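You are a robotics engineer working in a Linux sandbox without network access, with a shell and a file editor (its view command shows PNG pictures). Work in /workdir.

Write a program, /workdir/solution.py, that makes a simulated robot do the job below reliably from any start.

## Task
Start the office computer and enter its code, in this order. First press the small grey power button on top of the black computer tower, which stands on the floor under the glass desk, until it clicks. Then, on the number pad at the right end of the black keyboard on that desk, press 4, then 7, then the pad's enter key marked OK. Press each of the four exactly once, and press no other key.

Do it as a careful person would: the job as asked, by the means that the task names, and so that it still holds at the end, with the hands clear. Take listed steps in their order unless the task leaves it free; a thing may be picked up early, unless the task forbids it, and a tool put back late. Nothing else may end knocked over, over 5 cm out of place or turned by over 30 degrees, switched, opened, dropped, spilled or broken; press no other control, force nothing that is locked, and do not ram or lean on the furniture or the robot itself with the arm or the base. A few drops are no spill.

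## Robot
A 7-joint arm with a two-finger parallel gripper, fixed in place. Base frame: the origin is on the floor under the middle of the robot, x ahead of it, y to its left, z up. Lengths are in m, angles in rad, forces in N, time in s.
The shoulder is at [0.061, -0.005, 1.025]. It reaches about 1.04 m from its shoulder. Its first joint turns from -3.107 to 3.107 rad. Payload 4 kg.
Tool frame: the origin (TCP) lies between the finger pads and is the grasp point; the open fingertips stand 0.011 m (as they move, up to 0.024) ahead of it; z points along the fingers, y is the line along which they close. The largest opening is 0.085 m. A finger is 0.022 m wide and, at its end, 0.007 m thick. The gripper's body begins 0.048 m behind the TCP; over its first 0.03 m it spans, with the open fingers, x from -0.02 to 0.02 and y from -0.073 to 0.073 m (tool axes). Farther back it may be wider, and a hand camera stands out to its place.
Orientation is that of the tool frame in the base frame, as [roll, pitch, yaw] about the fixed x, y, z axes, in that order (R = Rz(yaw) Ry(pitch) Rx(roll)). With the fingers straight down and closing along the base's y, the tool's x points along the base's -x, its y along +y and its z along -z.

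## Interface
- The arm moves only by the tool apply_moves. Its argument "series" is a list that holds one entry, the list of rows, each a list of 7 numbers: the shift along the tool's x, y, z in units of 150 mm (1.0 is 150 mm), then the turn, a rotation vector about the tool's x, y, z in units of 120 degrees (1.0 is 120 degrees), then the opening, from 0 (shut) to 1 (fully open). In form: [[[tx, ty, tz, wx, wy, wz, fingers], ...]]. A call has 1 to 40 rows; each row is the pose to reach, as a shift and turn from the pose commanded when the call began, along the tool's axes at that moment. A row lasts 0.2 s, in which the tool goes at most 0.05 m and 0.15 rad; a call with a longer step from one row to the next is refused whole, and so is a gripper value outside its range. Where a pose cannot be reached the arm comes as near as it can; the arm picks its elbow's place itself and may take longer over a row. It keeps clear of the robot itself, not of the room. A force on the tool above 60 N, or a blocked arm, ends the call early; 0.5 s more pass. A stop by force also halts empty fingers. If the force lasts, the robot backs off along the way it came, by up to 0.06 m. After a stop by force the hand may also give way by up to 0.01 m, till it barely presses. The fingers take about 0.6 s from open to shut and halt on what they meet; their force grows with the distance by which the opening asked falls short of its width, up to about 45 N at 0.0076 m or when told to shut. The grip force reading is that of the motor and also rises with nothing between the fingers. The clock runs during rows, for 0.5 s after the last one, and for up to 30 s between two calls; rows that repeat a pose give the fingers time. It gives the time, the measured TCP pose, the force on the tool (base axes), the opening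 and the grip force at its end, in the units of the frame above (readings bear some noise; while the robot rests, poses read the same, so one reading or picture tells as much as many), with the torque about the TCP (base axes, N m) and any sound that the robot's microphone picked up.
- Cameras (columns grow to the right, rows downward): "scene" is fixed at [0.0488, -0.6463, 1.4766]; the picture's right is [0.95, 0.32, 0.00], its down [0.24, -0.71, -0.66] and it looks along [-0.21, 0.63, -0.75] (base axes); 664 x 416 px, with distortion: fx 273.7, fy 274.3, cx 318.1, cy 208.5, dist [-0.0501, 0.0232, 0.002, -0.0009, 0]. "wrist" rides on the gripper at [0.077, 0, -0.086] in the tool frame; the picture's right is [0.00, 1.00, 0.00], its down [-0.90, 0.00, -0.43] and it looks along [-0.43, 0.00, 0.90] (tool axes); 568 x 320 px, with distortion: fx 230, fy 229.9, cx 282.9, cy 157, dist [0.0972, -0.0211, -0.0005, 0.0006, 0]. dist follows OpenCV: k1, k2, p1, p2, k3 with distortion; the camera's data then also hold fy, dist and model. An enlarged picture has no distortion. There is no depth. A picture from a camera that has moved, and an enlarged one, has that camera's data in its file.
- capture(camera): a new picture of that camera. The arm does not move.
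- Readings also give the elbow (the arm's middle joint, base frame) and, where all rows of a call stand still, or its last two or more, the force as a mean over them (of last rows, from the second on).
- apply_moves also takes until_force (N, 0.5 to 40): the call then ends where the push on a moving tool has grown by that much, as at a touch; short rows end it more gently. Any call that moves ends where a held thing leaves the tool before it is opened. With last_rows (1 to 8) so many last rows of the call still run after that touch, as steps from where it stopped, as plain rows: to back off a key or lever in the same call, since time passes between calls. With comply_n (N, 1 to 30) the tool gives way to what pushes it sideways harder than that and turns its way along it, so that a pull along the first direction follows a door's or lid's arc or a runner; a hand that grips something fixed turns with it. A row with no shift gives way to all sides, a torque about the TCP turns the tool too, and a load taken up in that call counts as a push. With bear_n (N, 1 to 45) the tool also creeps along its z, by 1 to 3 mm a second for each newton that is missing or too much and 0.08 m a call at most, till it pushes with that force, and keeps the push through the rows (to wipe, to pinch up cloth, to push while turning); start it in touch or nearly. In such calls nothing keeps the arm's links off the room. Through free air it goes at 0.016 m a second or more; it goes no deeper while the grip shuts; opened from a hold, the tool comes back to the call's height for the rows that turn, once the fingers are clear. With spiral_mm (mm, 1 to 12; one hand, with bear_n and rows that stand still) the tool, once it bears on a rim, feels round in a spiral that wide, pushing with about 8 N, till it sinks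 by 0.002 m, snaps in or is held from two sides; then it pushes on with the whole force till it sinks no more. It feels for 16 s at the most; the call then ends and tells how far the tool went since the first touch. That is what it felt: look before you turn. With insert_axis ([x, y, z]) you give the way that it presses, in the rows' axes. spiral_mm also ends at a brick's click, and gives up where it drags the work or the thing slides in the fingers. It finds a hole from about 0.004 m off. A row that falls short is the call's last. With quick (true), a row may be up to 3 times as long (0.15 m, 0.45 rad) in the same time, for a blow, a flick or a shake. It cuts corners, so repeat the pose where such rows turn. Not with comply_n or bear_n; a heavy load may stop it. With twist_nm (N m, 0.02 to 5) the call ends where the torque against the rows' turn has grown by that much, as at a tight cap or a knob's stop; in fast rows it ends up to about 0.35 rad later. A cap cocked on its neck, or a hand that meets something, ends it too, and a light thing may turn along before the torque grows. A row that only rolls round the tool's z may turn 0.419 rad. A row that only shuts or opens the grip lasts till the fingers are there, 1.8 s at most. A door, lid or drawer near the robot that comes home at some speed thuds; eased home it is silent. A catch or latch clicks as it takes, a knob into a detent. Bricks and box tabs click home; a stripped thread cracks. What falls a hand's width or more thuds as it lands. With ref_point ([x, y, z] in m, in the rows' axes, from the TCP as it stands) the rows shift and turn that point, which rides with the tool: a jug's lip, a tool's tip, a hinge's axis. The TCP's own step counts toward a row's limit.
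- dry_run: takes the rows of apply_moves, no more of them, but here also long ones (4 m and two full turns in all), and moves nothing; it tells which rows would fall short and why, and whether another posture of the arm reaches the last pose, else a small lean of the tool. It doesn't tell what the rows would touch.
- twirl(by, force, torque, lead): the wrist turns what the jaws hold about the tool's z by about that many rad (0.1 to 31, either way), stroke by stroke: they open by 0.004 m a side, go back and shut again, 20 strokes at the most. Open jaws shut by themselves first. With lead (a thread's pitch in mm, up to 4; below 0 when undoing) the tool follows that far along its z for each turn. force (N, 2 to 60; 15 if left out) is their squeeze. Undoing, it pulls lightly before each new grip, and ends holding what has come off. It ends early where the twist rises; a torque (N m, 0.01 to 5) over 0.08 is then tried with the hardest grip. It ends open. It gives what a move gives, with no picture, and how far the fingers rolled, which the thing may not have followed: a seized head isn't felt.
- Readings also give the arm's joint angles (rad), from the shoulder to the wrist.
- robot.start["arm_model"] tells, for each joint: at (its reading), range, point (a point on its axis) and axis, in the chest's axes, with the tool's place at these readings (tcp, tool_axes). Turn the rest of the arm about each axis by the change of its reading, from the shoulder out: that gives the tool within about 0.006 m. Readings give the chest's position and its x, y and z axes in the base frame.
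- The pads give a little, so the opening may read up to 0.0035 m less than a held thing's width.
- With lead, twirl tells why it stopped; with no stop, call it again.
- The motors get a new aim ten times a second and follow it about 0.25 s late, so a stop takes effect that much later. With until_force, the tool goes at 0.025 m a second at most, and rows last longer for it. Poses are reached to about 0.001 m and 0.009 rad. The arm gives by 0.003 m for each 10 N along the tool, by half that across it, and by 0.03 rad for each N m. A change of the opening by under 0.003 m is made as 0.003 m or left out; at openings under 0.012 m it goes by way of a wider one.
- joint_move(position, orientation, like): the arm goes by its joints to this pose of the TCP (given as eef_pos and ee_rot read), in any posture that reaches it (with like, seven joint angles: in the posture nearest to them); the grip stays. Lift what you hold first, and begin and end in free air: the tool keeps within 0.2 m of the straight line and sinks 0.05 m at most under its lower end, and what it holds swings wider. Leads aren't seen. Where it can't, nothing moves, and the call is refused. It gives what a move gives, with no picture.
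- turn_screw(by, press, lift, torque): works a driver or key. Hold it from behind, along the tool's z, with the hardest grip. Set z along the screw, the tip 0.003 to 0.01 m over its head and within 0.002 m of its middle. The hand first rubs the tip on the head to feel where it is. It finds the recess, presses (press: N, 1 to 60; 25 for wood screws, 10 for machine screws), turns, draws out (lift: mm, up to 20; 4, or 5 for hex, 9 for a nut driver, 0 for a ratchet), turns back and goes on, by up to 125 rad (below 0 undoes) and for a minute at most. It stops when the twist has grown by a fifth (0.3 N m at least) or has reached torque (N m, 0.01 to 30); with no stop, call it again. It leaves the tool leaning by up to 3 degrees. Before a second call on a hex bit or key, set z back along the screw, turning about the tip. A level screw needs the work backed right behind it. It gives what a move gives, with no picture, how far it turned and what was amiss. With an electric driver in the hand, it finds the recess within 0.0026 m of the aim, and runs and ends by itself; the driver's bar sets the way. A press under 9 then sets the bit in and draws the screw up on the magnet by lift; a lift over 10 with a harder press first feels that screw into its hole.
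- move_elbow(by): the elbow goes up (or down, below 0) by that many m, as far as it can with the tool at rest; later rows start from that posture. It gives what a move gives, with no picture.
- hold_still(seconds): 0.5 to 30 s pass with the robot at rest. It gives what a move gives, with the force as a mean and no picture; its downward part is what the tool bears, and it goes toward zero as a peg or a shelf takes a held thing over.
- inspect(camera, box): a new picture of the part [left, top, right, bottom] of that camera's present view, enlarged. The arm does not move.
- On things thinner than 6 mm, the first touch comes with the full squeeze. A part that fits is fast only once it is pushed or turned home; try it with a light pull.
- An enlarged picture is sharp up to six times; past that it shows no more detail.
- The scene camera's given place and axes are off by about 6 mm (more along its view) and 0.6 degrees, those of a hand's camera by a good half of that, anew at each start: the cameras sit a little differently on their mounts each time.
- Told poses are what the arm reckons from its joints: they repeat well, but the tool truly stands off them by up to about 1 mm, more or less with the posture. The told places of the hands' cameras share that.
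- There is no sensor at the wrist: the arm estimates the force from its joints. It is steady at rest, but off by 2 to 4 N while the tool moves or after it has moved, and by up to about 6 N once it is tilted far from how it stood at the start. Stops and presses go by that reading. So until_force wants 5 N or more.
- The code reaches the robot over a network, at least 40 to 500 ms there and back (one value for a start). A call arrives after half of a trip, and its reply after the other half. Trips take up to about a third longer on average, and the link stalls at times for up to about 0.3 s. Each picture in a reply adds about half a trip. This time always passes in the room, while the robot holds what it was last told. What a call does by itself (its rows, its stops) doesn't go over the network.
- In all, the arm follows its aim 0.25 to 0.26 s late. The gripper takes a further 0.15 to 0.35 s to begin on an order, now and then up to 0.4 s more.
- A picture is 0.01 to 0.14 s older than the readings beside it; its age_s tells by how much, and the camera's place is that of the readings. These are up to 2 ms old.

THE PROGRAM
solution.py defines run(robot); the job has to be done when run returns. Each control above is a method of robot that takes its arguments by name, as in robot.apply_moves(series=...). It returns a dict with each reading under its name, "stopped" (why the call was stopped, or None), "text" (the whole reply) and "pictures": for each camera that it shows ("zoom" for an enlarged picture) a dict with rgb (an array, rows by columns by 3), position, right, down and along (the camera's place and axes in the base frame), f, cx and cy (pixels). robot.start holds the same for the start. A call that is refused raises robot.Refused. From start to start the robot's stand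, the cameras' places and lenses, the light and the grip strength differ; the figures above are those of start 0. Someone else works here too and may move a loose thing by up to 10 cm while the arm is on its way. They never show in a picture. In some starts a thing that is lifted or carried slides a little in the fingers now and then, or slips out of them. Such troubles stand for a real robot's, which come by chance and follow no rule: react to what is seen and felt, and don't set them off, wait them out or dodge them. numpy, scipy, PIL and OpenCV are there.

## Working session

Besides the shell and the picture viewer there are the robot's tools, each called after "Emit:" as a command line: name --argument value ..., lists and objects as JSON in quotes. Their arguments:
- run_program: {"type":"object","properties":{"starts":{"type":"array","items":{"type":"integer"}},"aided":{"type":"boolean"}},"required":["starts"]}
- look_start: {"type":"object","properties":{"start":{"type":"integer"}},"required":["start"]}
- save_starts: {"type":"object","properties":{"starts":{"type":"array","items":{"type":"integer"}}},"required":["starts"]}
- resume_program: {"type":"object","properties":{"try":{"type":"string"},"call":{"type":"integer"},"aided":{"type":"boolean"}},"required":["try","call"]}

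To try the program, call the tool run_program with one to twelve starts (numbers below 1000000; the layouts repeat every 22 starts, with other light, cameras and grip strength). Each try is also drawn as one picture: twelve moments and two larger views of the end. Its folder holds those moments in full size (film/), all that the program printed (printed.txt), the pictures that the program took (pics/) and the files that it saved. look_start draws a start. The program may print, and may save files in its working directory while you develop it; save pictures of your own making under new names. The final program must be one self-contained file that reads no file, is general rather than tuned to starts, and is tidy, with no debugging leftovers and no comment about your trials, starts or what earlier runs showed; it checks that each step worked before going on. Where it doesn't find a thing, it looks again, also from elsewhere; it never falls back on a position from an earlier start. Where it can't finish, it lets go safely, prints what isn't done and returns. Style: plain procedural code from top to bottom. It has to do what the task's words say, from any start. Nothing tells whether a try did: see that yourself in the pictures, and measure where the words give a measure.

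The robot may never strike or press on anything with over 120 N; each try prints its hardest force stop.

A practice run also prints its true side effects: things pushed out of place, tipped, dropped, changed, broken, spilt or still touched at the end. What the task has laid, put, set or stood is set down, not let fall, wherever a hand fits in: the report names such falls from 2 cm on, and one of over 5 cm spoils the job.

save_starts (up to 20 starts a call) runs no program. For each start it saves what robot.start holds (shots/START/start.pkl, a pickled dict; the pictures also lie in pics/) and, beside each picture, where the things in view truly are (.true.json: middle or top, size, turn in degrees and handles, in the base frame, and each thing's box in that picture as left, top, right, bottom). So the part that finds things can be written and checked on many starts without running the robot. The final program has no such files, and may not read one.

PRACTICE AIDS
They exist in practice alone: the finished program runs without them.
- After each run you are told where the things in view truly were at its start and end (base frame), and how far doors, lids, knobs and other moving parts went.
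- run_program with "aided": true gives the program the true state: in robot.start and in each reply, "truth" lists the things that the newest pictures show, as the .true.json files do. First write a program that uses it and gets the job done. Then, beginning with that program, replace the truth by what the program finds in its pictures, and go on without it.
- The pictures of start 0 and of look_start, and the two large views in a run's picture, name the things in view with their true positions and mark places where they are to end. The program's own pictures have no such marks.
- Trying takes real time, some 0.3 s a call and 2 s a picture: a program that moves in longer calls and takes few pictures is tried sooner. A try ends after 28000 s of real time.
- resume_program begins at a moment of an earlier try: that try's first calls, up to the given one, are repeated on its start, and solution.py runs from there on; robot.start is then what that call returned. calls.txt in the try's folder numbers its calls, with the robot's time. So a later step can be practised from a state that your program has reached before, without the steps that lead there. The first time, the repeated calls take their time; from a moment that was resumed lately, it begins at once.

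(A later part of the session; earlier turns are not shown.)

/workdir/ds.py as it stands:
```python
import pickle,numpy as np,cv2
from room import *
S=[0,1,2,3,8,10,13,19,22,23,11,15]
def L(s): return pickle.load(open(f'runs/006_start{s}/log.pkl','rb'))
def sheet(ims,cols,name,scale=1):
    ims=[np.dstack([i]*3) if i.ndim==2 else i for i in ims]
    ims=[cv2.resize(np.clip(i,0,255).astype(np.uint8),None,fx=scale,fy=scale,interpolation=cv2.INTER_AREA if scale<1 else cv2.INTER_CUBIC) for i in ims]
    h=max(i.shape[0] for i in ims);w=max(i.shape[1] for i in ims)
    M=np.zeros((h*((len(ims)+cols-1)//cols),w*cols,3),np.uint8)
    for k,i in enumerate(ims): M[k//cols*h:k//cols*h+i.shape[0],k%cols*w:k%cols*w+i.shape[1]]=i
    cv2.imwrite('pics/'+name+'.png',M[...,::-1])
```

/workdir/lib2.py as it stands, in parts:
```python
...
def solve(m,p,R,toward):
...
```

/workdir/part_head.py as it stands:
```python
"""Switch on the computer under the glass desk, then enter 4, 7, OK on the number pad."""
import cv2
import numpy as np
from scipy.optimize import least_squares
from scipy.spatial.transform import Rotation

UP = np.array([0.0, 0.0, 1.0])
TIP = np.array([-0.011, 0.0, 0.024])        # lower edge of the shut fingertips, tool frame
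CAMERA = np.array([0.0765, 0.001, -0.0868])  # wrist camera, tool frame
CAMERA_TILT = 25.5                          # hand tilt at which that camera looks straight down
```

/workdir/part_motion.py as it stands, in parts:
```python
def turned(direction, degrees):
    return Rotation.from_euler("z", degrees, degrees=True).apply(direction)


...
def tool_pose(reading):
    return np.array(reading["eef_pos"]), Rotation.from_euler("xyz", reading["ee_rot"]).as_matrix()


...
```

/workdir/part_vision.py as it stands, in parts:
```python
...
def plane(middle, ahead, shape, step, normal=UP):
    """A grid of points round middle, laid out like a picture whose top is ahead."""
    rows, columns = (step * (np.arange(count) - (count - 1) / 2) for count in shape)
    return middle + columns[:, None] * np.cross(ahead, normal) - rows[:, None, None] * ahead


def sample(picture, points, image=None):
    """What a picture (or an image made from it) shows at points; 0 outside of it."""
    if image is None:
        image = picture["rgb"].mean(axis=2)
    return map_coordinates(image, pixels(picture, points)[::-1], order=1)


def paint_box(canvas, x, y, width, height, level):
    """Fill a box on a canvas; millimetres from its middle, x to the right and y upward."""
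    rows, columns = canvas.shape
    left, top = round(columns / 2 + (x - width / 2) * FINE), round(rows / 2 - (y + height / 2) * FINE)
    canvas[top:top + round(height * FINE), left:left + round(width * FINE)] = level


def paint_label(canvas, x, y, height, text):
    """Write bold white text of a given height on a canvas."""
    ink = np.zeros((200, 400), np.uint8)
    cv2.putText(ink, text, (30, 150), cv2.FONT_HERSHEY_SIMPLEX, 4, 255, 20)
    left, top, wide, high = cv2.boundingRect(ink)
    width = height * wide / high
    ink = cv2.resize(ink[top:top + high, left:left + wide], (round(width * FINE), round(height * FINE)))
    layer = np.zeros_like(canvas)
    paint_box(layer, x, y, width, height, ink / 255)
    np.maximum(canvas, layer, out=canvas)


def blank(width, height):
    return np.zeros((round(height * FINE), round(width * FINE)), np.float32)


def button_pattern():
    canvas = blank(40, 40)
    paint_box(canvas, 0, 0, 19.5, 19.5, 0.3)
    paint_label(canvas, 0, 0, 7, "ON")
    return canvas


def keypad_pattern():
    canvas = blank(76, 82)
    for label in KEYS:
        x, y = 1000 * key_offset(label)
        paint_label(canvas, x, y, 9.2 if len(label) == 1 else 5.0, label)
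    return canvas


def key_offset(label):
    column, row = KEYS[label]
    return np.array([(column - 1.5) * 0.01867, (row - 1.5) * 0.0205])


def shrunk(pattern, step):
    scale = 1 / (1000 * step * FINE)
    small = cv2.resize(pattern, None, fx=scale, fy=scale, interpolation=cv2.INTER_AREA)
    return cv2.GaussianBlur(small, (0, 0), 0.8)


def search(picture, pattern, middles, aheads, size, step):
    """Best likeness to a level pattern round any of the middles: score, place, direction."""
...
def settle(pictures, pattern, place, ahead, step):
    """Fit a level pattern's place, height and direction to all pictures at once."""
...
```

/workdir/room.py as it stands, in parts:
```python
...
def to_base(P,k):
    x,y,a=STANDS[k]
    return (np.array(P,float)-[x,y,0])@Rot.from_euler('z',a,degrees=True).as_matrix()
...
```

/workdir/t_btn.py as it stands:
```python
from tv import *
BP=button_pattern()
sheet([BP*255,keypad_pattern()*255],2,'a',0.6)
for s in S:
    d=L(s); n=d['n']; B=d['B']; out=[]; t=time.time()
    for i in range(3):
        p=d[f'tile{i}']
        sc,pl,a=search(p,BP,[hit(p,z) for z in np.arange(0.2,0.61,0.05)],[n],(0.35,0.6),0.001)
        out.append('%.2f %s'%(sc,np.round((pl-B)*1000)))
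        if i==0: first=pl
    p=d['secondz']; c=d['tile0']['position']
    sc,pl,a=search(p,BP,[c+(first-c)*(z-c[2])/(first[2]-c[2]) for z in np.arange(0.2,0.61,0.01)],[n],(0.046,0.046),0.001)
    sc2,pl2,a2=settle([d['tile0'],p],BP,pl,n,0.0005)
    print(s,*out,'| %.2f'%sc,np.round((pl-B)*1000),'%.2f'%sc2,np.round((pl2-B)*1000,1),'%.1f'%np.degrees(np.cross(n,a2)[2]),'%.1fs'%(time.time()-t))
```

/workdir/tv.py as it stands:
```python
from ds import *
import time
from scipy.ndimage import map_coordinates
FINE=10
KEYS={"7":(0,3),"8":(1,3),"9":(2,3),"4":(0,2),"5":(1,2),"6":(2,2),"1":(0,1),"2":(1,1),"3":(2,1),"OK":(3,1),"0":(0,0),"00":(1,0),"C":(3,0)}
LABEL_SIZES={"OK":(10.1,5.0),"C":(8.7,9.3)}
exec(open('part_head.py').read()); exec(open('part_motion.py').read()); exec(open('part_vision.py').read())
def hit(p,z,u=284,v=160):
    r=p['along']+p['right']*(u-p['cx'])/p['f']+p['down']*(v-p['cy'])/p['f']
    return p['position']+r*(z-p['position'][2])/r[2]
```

```bash
cd /workdir; cat > t2.py <<'E'
from tv import *
BP=button_pattern()
ims=[]
for tag in ('tile0','btn5'):
  for s in S:
    d=L(s); n=d['n']; B=d['B']; p=d[tag]
    sc,pl,a=search(p,BP,[B],[n],(0.08,0.08),0.001)
    sc,pl,a=settle([p],BP,pl,n,0.0005)
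    ims.append(sample(p,plane(pl,a,(130,130),0.0003)))
ims+= [shrunk(BP,0.0003)*200+50]
sheet(ims,12,'a',1.1)
E
python t2.py
```

```text
(no output)
```

View /workdir/pics/a.png

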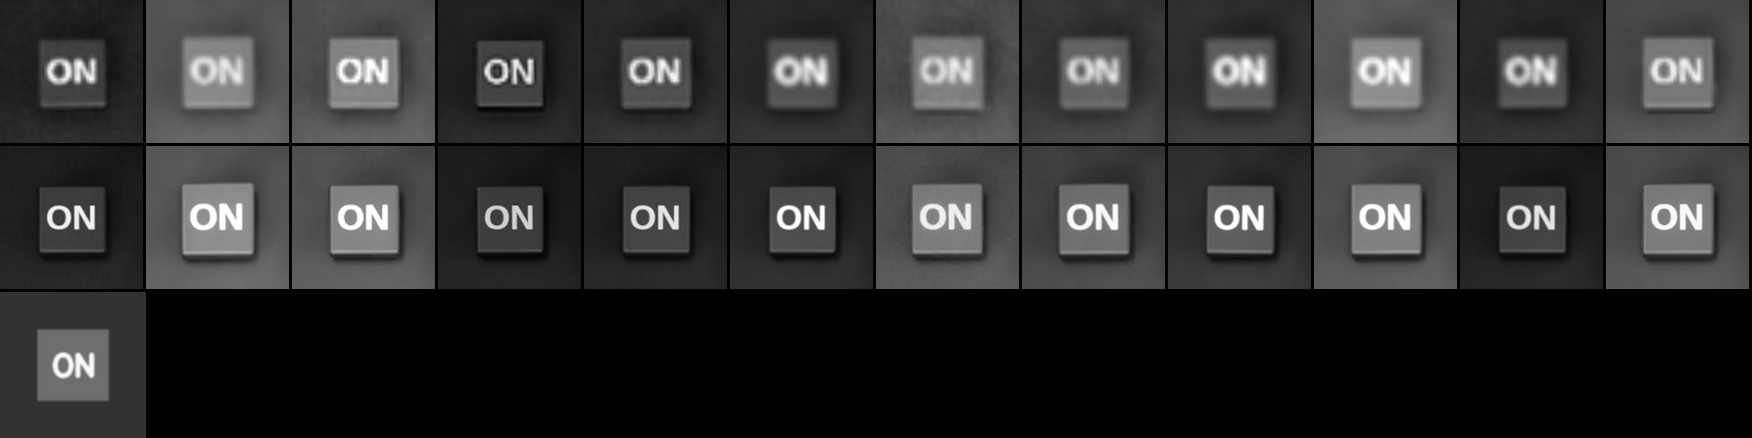

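```bash
cd /workdir; python - <<'E'
s=open('part_vision.py').read()
s=s.replace('''def paint_label(canvas, x, y, height, text):
    """Write bold white text of a given height on a canvas."""''','''def paint_label(canvas, x, y, width, height, text):
    """Write bold white text so that it fills a box."""''')
s=s.replace('''    width = height * wide / high
''','')
s=s.replace('paint_label(canvas, 0, 0, 7, "ON")','paint_label(canvas, 0, 0, 14, 7, "ON")').replace('19.5, 19.5, 0.3','19.5, 19.5, 0.25')
s=s.replace('''        paint_label(canvas, x, y, 9.2 if len(label) == 1 else 5.0, label)''','''        paint_label(canvas, x, y, *LABEL_SIZES.get(label, (6.8, 9.2)), label)''')
open('part_vision.py','w').write(s)
E
sed -i 's/^LABEL_SIZES=.*/LABEL_SIZES={"OK":(10.1,5.0),"C":(8.7,9.3),"1":(4.5,9.2),"00":(9.5,6.5)}/' tv.py; python t_btn.py
cat > t3.py <<'E'
from tv import *
ims=[]
def toolpose(d,i):
    # from the camera's place: camera axes in the tool frame are known at the start
    st=d['start']; p,R=tool_pose(st); w=st['pictures']['wrist']; A=np.array([w['right'],w['down'],w['along']])
    pic=d[i]; Bm=np.array([pic['right'],pic['down'],pic['along']])
    Rt=Bm.T@A@R; return pic['position']-Rt@R.T@(w['position']-p),Rt
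if __name__=='__main__':
  for tag in ('pad2','pad3','pad4','pad5'):
    for s in S:
        d=L(s); p,R=toolpose(d,tag)
        ims.append(sample(d[tag],plane(p+R@[0.011,0,0.004],R[:,2],(240,140),0.00025,R[:,0])))
  sheet(ims,12,'a',1.0)
E
python t3.py
```

```text
0 0.93 [ 11.  12. -25.] 0.64 [28. 88. 75.] 0.66 [ 395. -322.  125.] | 0.90 [  9.   6. -15.] 0.95 [ 4.3  4.7 -2.8] -1.2 0.6s
1 0.94 [  6.   9. -25.] 0.63 [142. 551. -25.] 0.63 [ -12. -430.  225.] | 0.93 [  3.   6. -15.] 0.94 [-2.9  8.  -1.7] -1.1 0.5s
2 0.93 [ 35.   6. -75.] 0.62 [ -9.  19. 225.] 0.65 [ 111. -594.   25.] | 0.92 [ 6.  1. -5.] 0.94 [ 6.   1.5 -5.6] -0.9 0.5s
3 0.88 [  2.   9. -25.] 0.59 [ 37. 102.  25.] 0.62 [151. -14.  25.] | 0.87 [  1.   3. -15.] 0.78 [  1.    3.2 -16.4] -0.8 0.4s
8 0.93 [ 16.   8. -25.] 0.92 [-5.  2. 25.] 0.64 [ 112. -175.   25.] | 0.92 [ 8.  4. -5.] 0.96 [4.6 5.  2.2] -1.1 0.4s
10 0.96 [  9.   7. -25.] 0.96 [  9.   7. -25.] 0.66 [  20. -158.  175.] | 0.96 [ 1.  1. -5.] 0.96 [-2.6  3.   3.2] -0.6 0.4s
13 0.94 [ 20.  -0. -25.] 0.60 [144.  47. -25.] 0.64 [  28. -475.  175.] | 0.93 [11. -4. -5.] 0.92 [ 7.7 -2.2  3.3] -0.2 0.5s
19 0.95 [  4.  -1. -25.] 0.62 [-11. 346. 225.] 0.63 [ -15. -102.  225.] | 0.94 [-3. -4. -5.] 0.94 [-6.5 -2.1  4.1] -1.0 0.5s
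22 0.96 [  5.   9. -25.] 0.61 [-11.  35. 175.] 0.65 [ 81. -60. 175.] | 0.95 [-1.  3. -5.] 0.96 [  1.5   4.2 -10.8] -1.4 0.4s
23 0.95 [ 10.   1. -25.] 0.64 [ 51. 428. 125.] 0.64 [  -9. -429.  225.] | 0.93 [ 2. -3. -5.] 0.94 [-1.8 -1.   3. ] -0.8 0.4s
11 0.96 [ 13.   8. -25.] 0.96 [ 13.   9. -25.] 0.66 [  46. -163.  125.] | 0.95 [ 3.  5. -5.] 0.94 [ 2.   5.1 -0.6] -1.1 0.4s
15 0.94 [ 10.   7. -25.] 0.66 [109. 510.  25.] 0.66 [  21. -108.  175.] | 0.92 [ 3.  4. -5.] 0.94 [-0.7  5.1  1.7] -1.0 0.5s
```

View /workdir/pics/a.png

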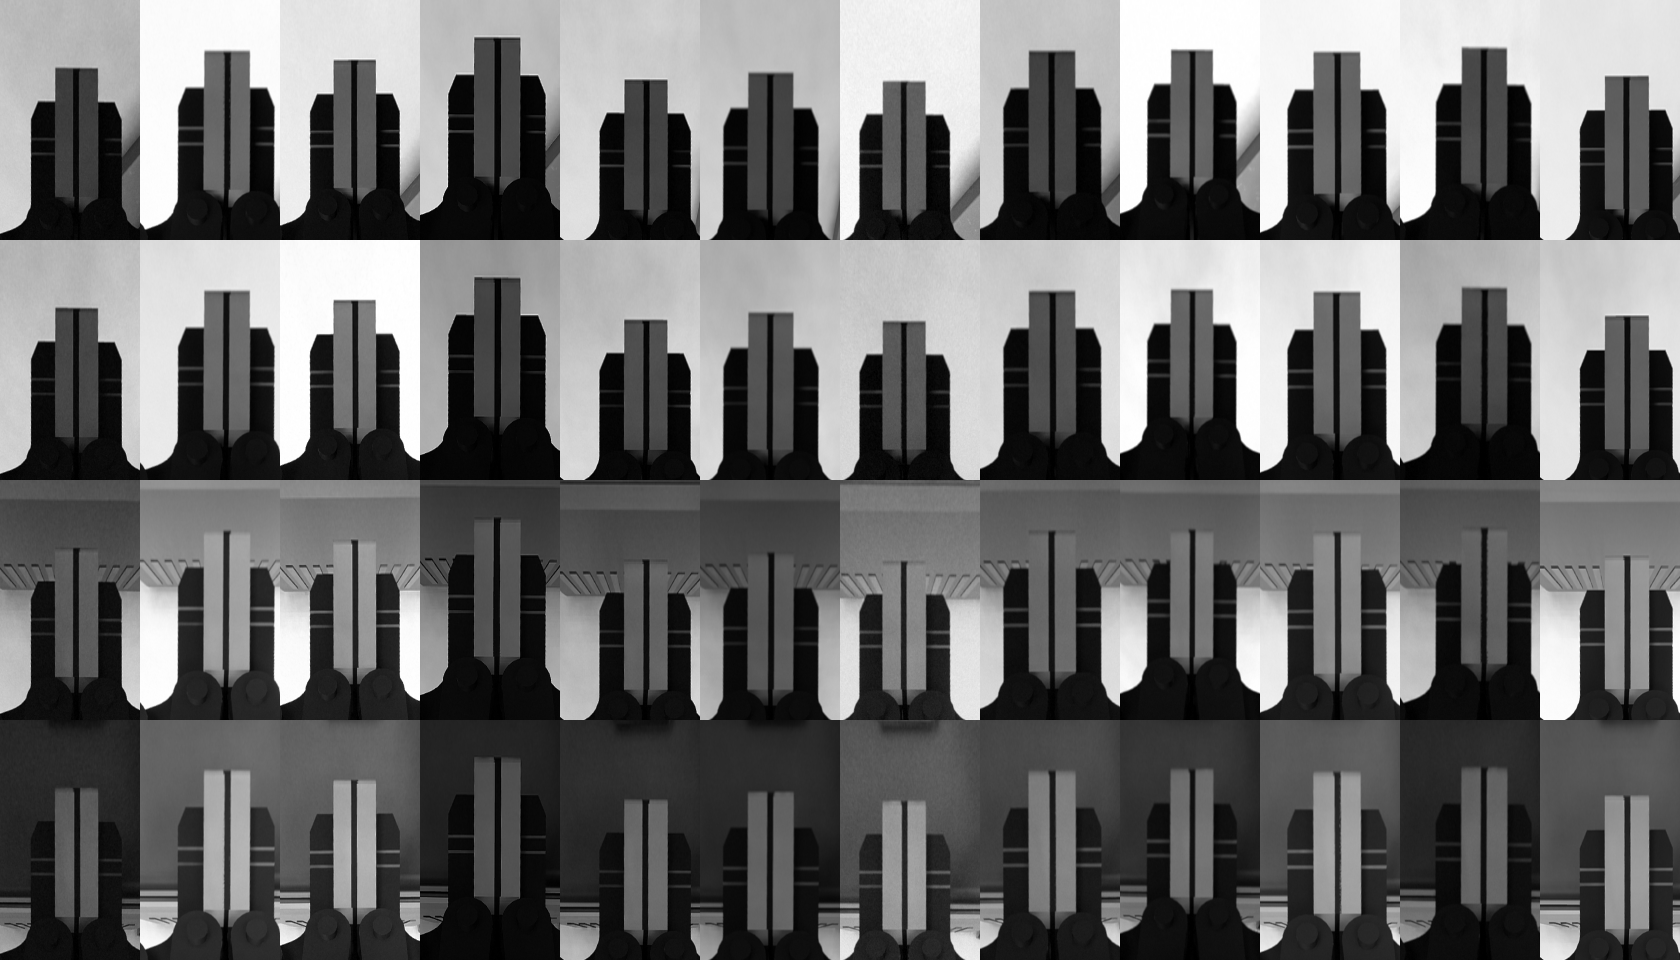

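```bash
cd /workdir; cat > t4.py <<'E'
from t3 import *
import sys
def finger_pattern(w=11.3,fw=23.5,back=9.3):
    c=blank(36,40)+1
    paint_box(c,0,-(20+back)/2,fw,20-back,0)
    paint_box(c,0,-10,w,20,0.4)
    paint_box(c,0,-10,1.6,20,0)
    return c
def tipfit(pic,p,R,FP):
    M=np.array([R[:,2],-R[:,1],R[:,0]])  # rows: ahead, left, up
    q=dict(pic,position=M@(pic['position']-p),**{k:M@pic[k] for k in ('right','down','along')})
    nominal=np.array([0.024,0,0.011]); A=np.array([1.,0,0])
    sc,pl,a=search(q,FP,[nominal],[A],(0.07,0.06),0.0005)
    sc,pl,a=settle([q],FP,pl,A,0.00025)
    return sc,R.T@M.T@(pl-nominal),np.degrees(a[1])
def cross(rays):
    A=sum(np.eye(3)-np.outer(d,d) for o,d in rays); b=sum((np.eye(3)-np.outer(d,d))@o for o,d in rays)
    return np.linalg.solve(A,b)
BP=button_pattern(); KP=keypad_pattern(); FP=finger_pattern()
RB=[];RK=[];O=[];RB2=[]
for s in S:
    d=L(s); n=d['n']; B=d['B']; l=np.cross(UP,n); T={t['name']:t for t in d['start']['truth']}
    f=[tipfit(d[t],*toolpose(d,t),FP) for t in ('pad2','pad3')]
    off=f[1][1]; O.append(off*1000)
    rays=[]
    for t in ('btn4','btn5'):
        p=d[t]; sc,pl,a=search(p,BP,[B],[n],(0.08,0.08),0.001); sc,pl,a=settle([p],BP,pl,n,0.0003)
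        r=pl-p['position']; rays.append((p['position']-toolpose(d,t)[1]@off,r/np.linalg.norm(r)))
    F=np.array([n,l,UP]); eb=F@(cross(rays)-B)*1000; eb2=F@(pl-toolpose(d,t)[1]@off-B)*1000
    K4=to_base([.729,-.318,.771],LAY[s%22]); p=d['closez']
    sk,pl,a=search(p,KP,[K4],[n],(0.2,0.2),0.001); sk,pl,a=settle([p],KP,pl,n,0.0004)
    x,y=key_offset('4'); k=pl+x*np.cross(a,UP)+y*a
    ek=F@(k-toolpose(d,'closez')[1]@off-K4)*1000
    RB.append(eb);RK.append(ek);RB2.append(eb2)
    print(s,'%.2f %.2f'%(f[0][0],f[1][0]),np.round(off*1000,1),np.round((f[0][1]-off)*1000,1),'| btn %.2f'%sc,np.round(eb,1),np.round(eb2,1),'| key %.2f'%sk,np.round(ek,1),'%.1f'%np.degrees(np.cross(n,a)[2]))
for x in (O,RB,RB2,RK): print(np.mean(x,0).round(2),np.std(x,0).round(2))
print([ (t['name'],t) for t in d['start']['truth'] if 'key' in t['name']][:3])
E
python t4.py
```

```text
0 0.95 0.97 [-3.8  1.7 -0.8] [-0.9 -0.1  1.5] | btn 0.93 [ 2.7  0.5 -1.3] [ 3.   0.7 -2.1] | key 0.77 [ 2.1  0.6 -1.1] -1.3
1 0.98 0.98 [ 0.5  4.2 -3.6] [-0.1  0.1  0.1] | btn 0.93 [ 1.4 -0.3  1.3] [ 2.6 -0.4 -1.8] | key 0.67 [ 1.2  0.5 -1. ] -1.0
2 0.98 0.98 [-4.3  1.1  2. ] [ 0. -0.  0.] | btn 0.92 [ 3.1  1.3 -2.5] [ 3.3  1.2 -3.2] | key 0.67 [ 1.4  1.3 -1.6] -0.7
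3 0.97 0.97 [ 1.5  1.8 -2. ] [-0.5 -0.   0.8] | btn 0.93 [ 2.3  1.1 -3. ] [ 2.4  1.1 -3.3] | key 0.77 [ 2.1  1.  -2.6] -1.4
8 0.97 0.97 [-3.4  4.2 -4.5] [-0.1  0.1  0.2] | btn 0.94 [ 2.9 -0.2 -2.8] [ 2.5 -0.  -1.8] | key 0.76 [ 1.4  0.2 -1.3] -1.2
10 0.98 0.97 [-0.6  0.1 -7.2] [ 0.1 -0.  -0.1] | btn 0.95 [ 1.7 -0.   1.6] [ 2.8 -0.  -1.4] | key 0.78 [ 1.8  0.5 -0.3] -1.1
13 0.98 0.97 [-3.9 -1.7 -4.1] [ 0.   0.  -0.1] | btn 0.93 [ 4.1 -0.1 -5.9] [ 3.  -0.1 -2.7] | key 0.68 [ 0.8 -0.3 -1.7] -1.3
19 0.98 0.98 [ 1.4  0.5 -5.1] [ 0.1 -0.1 -0.1] | btn 0.94 [0.4 0.5 0.9] [ 1.7  0.6 -2.7] | key 0.76 [ 1.2  2.  -1.6] -0.9
22 0.98 0.98 [-4.7  0.5  5.3] [-0.2 -0.   0.2] | btn 0.95 [ 3.3  0.1 -2.9] [ 2.7  0.2 -1.2] | key 0.78 [ 2.2  0.3 -1.1] -1.3
23 0.98 0.98 [ 2.1  1.6 -6.5] [ 0.1  0.1 -0.1] | btn 0.93 [ 2.6  0.7 -2.8] [ 2.7  0.5 -2.9] | key 0.70 [ 1.7  1.6 -1.5] -1.0
11 0.98 0.97 [-0.2  3.7 -1.7] [-0.  -0.1  0. ] | btn 0.95 [ 4.1  0.7 -3.2] [ 3.3  0.9 -1.2] | key 0.71 [ 1.9  0.5 -1.6] -1.4
15 0.97 0.97 [-2.2  4.3 -5.3] [-0.3 -0.1  0.4] | btn 0.94 [ 2.8  0.2 -0.6] [ 3.4  0.2 -2.3] | key 0.71 [ 1.2  1.1 -1.5] -1.0
[-1.47  1.84 -2.8 ] [2.43 1.82 3.46]
[ 2.61  0.38 -1.78] [1.03 0.49 2.12]
[ 2.78  0.4  -2.22] [0.46 0.48 0.71]
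[ 1.59  0.77 -1.41] [0.42 0.6  0.53]
[('computer power key', {'name': 'computer power key', 'centre': [0.59, 0.29, 0.373], 'handles': [[0.59, 0.29, 0.375]], 'moves': 'slides', 'axis': [0.0, 0.0, -1.0], 'now': -0.0, 'shut_open': [0.0, 0.002]}), ('keypad four key', {'name': 'keypad four key', 'centre': [0.679, -0.318, 0.768], 'handles': [[0.679, -0.318, 0.771]], 'moves': 'slides', 'axis': [0.0, 0.0, -1.0], 'now': -0.0, 'shut_open': [0.0, 0.002]}), ('keypad seven key', {'name': 'keypad seven key', 'centre': [0.699, -0.318, 0.768], 'handles': [[0.699, -0.318, 0.771]], 'moves': 'slides', 'axis': [0.0, 0.0, -1.0], 'now': -0.0, 'shut_open': [0.0, 0.002]})]
```

```bash
cd /workdir; cat > t5.py <<'E'
from t3 import *
KP=keypad_pattern(); ims=[]
for s in S:
    d=L(s); n=d['n']
    K4=to_base([.729,-.318,.771],LAY[s%22]); p=d['closez']
    sk,pl,a=search(p,KP,[K4],[n],(0.2,0.2),0.001); sk,pl,a=settle([p],KP,pl,n,0.0004)
    ims.append(sample(p,plane(pl,a,(410,380),0.0002)))
m=np.mean(ims,0); t=shrunk(KP,0.0002)
ims+=[m,t*255,np.dstack([t*255,m,m])]
sheet(ims,5,'a',0.85)
E
python t5.py
```

```text
(no output)
```

View /workdir/pics/a.png

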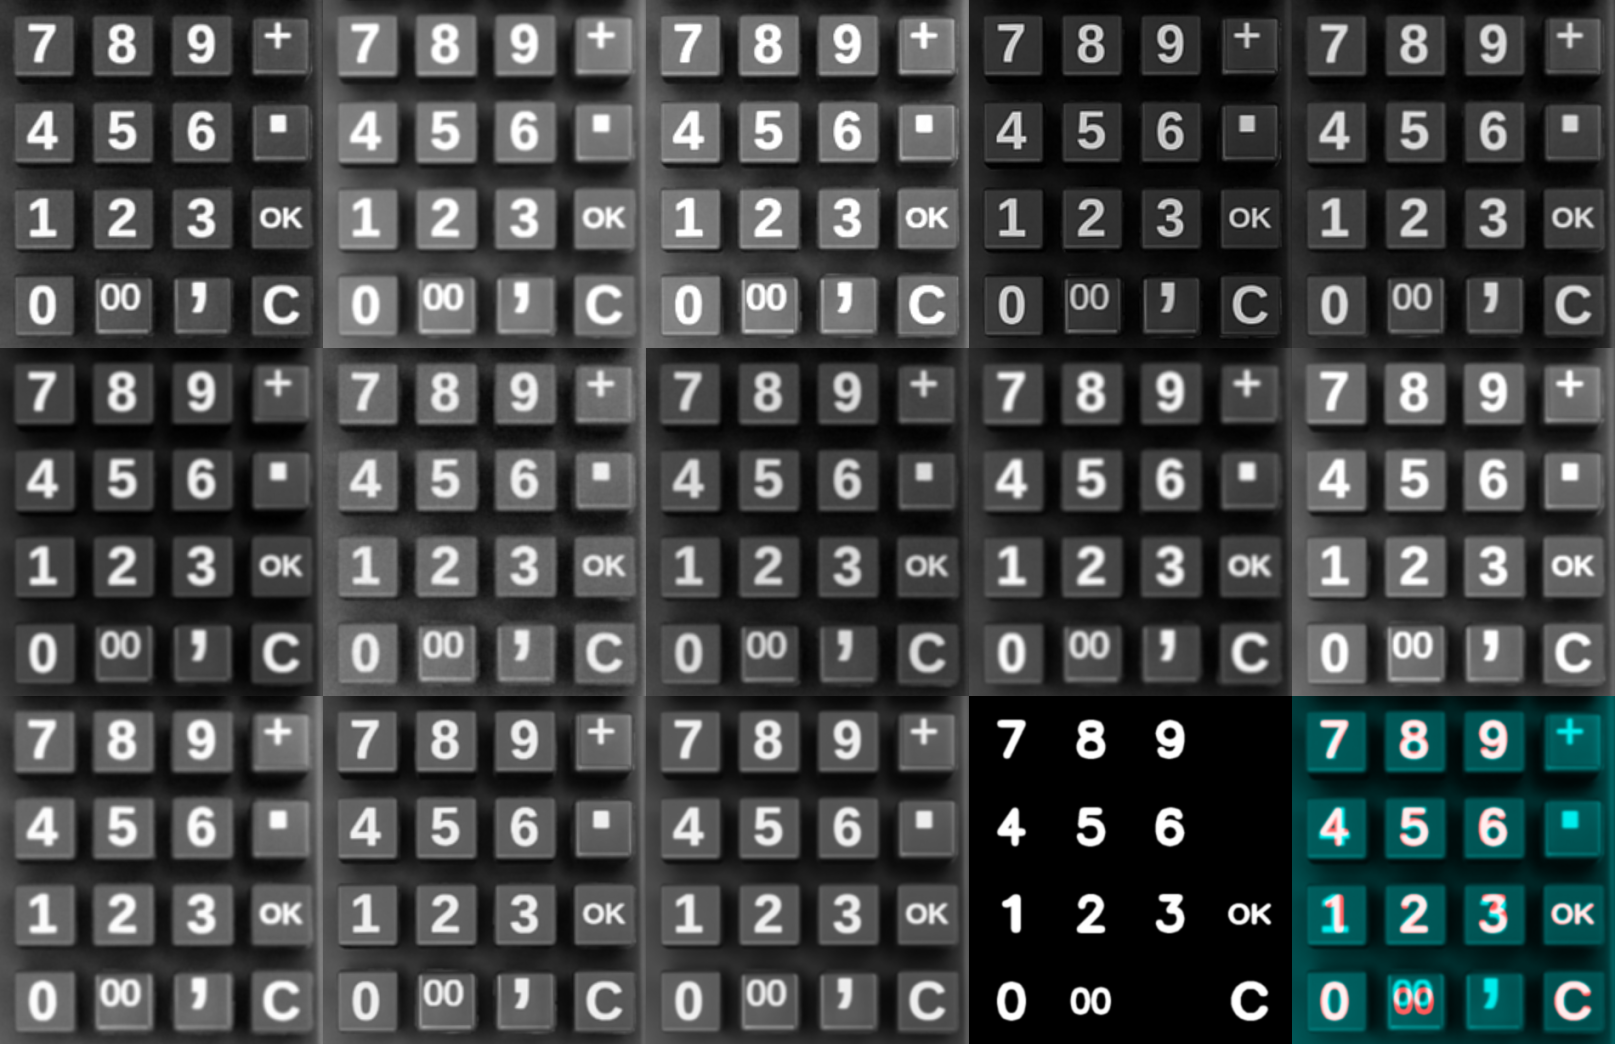

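```bash
cd /workdir; cat > t6.py <<'E'
from t3 import *
KEYPAD=(("0","","","C"),("1","2","3","OK"),("4","5","6",""),("7","8","9",""))
def keypad_pattern(level):
    c=blank(74,82)
    for r,row in enumerate(KEYPAD):
        for k,label in enumerate(row):
            x,y=(k-1.5)*18.67,(r-1.5)*20.5
            paint_box(c,x,y,14.5,14.5,level)
            if label: paint_label(c,x,y,*LABEL_SIZES.get(label,(6.8,9.2)),label)
    return c
def label_pattern(label):
    c=blank(13,13); paint_label(c,0,0,*LABEL_SIZES.get(label,(6.8,9.2)),label); return c
if __name__=='__main__':
  for level in (0.1,0.2):
    KP=keypad_pattern(level); print(level)
    for s in S:
        d=L(s); n=d['n']; l=np.cross(UP,n)
        K4=to_base([.729,-.318,.771],LAY[s%22]); C=K4-0.028*l-0.01*n; p=d['closez']
        sk,pl,a=search(p,KP,[K4],[n],(0.2,0.2),0.001); s2,pl,a=settle([p],KP,pl,n,0.0004)
        fs=max(search(p,KP,[pl+i*0.0205*n+j*0.01867*l],[n],(0.09,0.082),0.001)[0] for i in (-1,0,1) for j in (-1,0,1,2) if i or j)
        out=[];t=time.time()
        for i in range(3):
            q=d[f'ktile{i}']
            sc,pl2,a2=search(q,KP,[hit(q,z) for z in (0.755,0.77,0.785)],[turned(n,g) for g in range(-30,31,5)],(0.36,0.6),0.0015)
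            out.append('%.2f %s'%(sc,np.round((pl2-C)*1000)))
        t=time.time()-t
        rd=[]
        for lab in ('4','7','OK'):
            x,y=key_offset(lab); k=pl+x*np.cross(a,UP)+y*a
            sc={m:search(p,label_pattern(m),[k],[a],(0.016,0.016),0.0004)[0] for row in KEYPAD for m in row if m}
            rd.append('%.2f/%.2f'%(sc[lab],max(v for m,v in sc.items() if m!=lab)))
        print(s,'%.2f %.2f false %.2f'%(sk,s2,fs),*out,'%.1fs'%t,*rd)
E
python t6.py
```

```text
0.1
0 0.76 0.83 false 0.61 0.44 [-169.  227.   -1.] 0.66 [-6. -2. -1.] 0.39 [-205.  294.   -1.] 1.0s 0.83/0.74 0.95/0.74 0.95/0.46
1 0.74 0.77 false 0.62 0.45 [ 43. 278.  14.] 0.66 [ 1. -8. -1.] 0.35 [ 46. 345.  14.] 0.8s 0.86/0.76 0.95/0.75 0.96/0.49
2 0.71 0.77 false 0.62 0.45 [ 61. 152.  -1.] 0.66 [  0.  -7. -16.] 0.32 [ 44. 351.  -1.] 1.0s 0.84/0.73 0.94/0.74 0.95/0.47
3 0.72 0.83 false 0.58 0.41 [-112.  176.   -1.] 0.62 [-1.  0. -1.] 0.40 [-200.  298.   -1.] 0.8s 0.80/0.71 0.92/0.71 0.90/0.41
8 0.77 0.83 false 0.60 0.46 [38. 79. -1.] 0.64 [-6. -4. -1.] 0.42 [ 42. 315.  -1.] 1.0s 0.83/0.75 0.95/0.74 0.94/0.46
10 0.73 0.85 false 0.63 0.48 [ 41. 207.  14.] 0.69 [-2. -6. -1.] 0.44 [ 43. 317.  14.] 0.8s 0.86/0.76 0.96/0.77 0.97/0.51
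13 0.74 0.78 false 0.62 0.47 [ 39. 283.  -1.] 0.64 [ -6. -12. -16.] 0.34 [ 44. 358. -16.] 1.0s 0.86/0.75 0.96/0.76 0.96/0.49
19 0.76 0.83 false 0.64 0.47 [ 46. 282.  -1.] 0.71 [-0.  1. -1.] 0.37 [ 44. 351.  14.] 0.8s 0.86/0.76 0.96/0.76 0.96/0.51
22 0.71 0.85 false 0.64 0.47 [-169.  229.   -1.] 0.73 [  5.  -7. -16.] 0.42 [-199.  298.  -16.] 1.0s 0.86/0.77 0.96/0.77 0.97/0.52
23 0.72 0.79 false 0.63 0.46 [ 43. 283.  14.] 0.67 [ 1. -3. -1.] 0.34 [-11. 380. -16.] 0.8s 0.85/0.75 0.96/0.76 0.97/0.50
11 0.77 0.80 false 0.63 0.49 [ 45. 278.  -1.] 0.61 [-2. -2. -1.] 0.44 [ 47. 315.  -1.] 1.0s 0.86/0.75 0.96/0.77 0.97/0.50
15 0.75 0.80 false 0.62 0.45 [ 43. 277.  -1.] 0.65 [-2. -4. -1.] 0.36 [ 41. 347.  14.] 0.8s 0.84/0.74 0.95/0.74 0.95/0.47
0.2
0 0.79 0.87 false 0.67 0.49 [-169.  227.   -1.] 0.69 [  4. -10. -16.] 0.40 [-205.  294.   -1.] 0.8s 0.83/0.73 0.95/0.75 0.95/0.47
1 0.80 0.84 false 0.71 0.51 [ 47. 275.  -1.] 0.71 [ 1. -8. -1.] 0.35 [ 49. 370.  -1.] 0.8s 0.86/0.75 0.96/0.76 0.96/0.49
2 0.77 0.84 false 0.70 0.49 [ 42. 227.  -1.] 0.70 [  0.  -7. -16.] 0.34 [  3. 365.  -1.] 0.8s 0.83/0.74 0.95/0.75 0.95/0.47
3 0.74 0.85 false 0.62 0.46 [-88. 150.  -1.] 0.64 [-1.  0. -1.] 0.40 [-200.  298.   -1.] 0.8s 0.81/0.71 0.92/0.71 0.90/0.41
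8 0.80 0.87 false 0.66 0.50 [ 41. 277.  -1.] 0.68 [-6. -4. -1.] 0.47 [ 42. 315.  -1.] 0.8s 0.84/0.74 0.94/0.74 0.94/0.46
10 0.77 0.89 false 0.69 0.53 [ 41. 207.  14.] 0.73 [-2. -6. -1.] 0.50 [ 43. 317.  14.] 0.8s 0.86/0.76 0.96/0.77 0.97/0.50
13 0.80 0.85 false 0.70 0.53 [ 39. 281.  -1.] 0.69 [ -6. -12. -16.] 0.37 [ 17. 373.  14.] 0.8s 0.86/0.75 0.96/0.76 0.96/0.49
19 0.80 0.88 false 0.70 0.52 [ 46. 282.  -1.] 0.75 [-0.  1. -1.] 0.38 [ 44. 351.  14.] 0.8s 0.86/0.76 0.96/0.77 0.96/0.51
22 0.75 0.89 false 0.70 0.52 [-169.  229.   -1.] 0.77 [  5.  -7. -16.] 0.42 [-199.  298.  -16.] 0.8s 0.86/0.76 0.96/0.77 0.97/0.52
23 0.78 0.86 false 0.71 0.52 [ 43. 283.  14.] 0.72 [ 1. -3. -1.] 0.36 [-11. 380. -16.] 0.8s 0.86/0.75 0.97/0.77 0.97/0.50
11 0.83 0.86 false 0.71 0.54 [ 45. 278.  -1.] 0.66 [ -1. -14. -16.] 0.49 [ 47. 315.  -1.] 0.8s 0.86/0.75 0.97/0.77 0.96/0.50
15 0.81 0.86 false 0.70 0.51 [ 43. 277.  -1.] 0.69 [-2. -4. -1.] 0.36 [ 45. 347.  -1.] 0.8s 0.85/0.74 0.95/0.74 0.95/0.47
```

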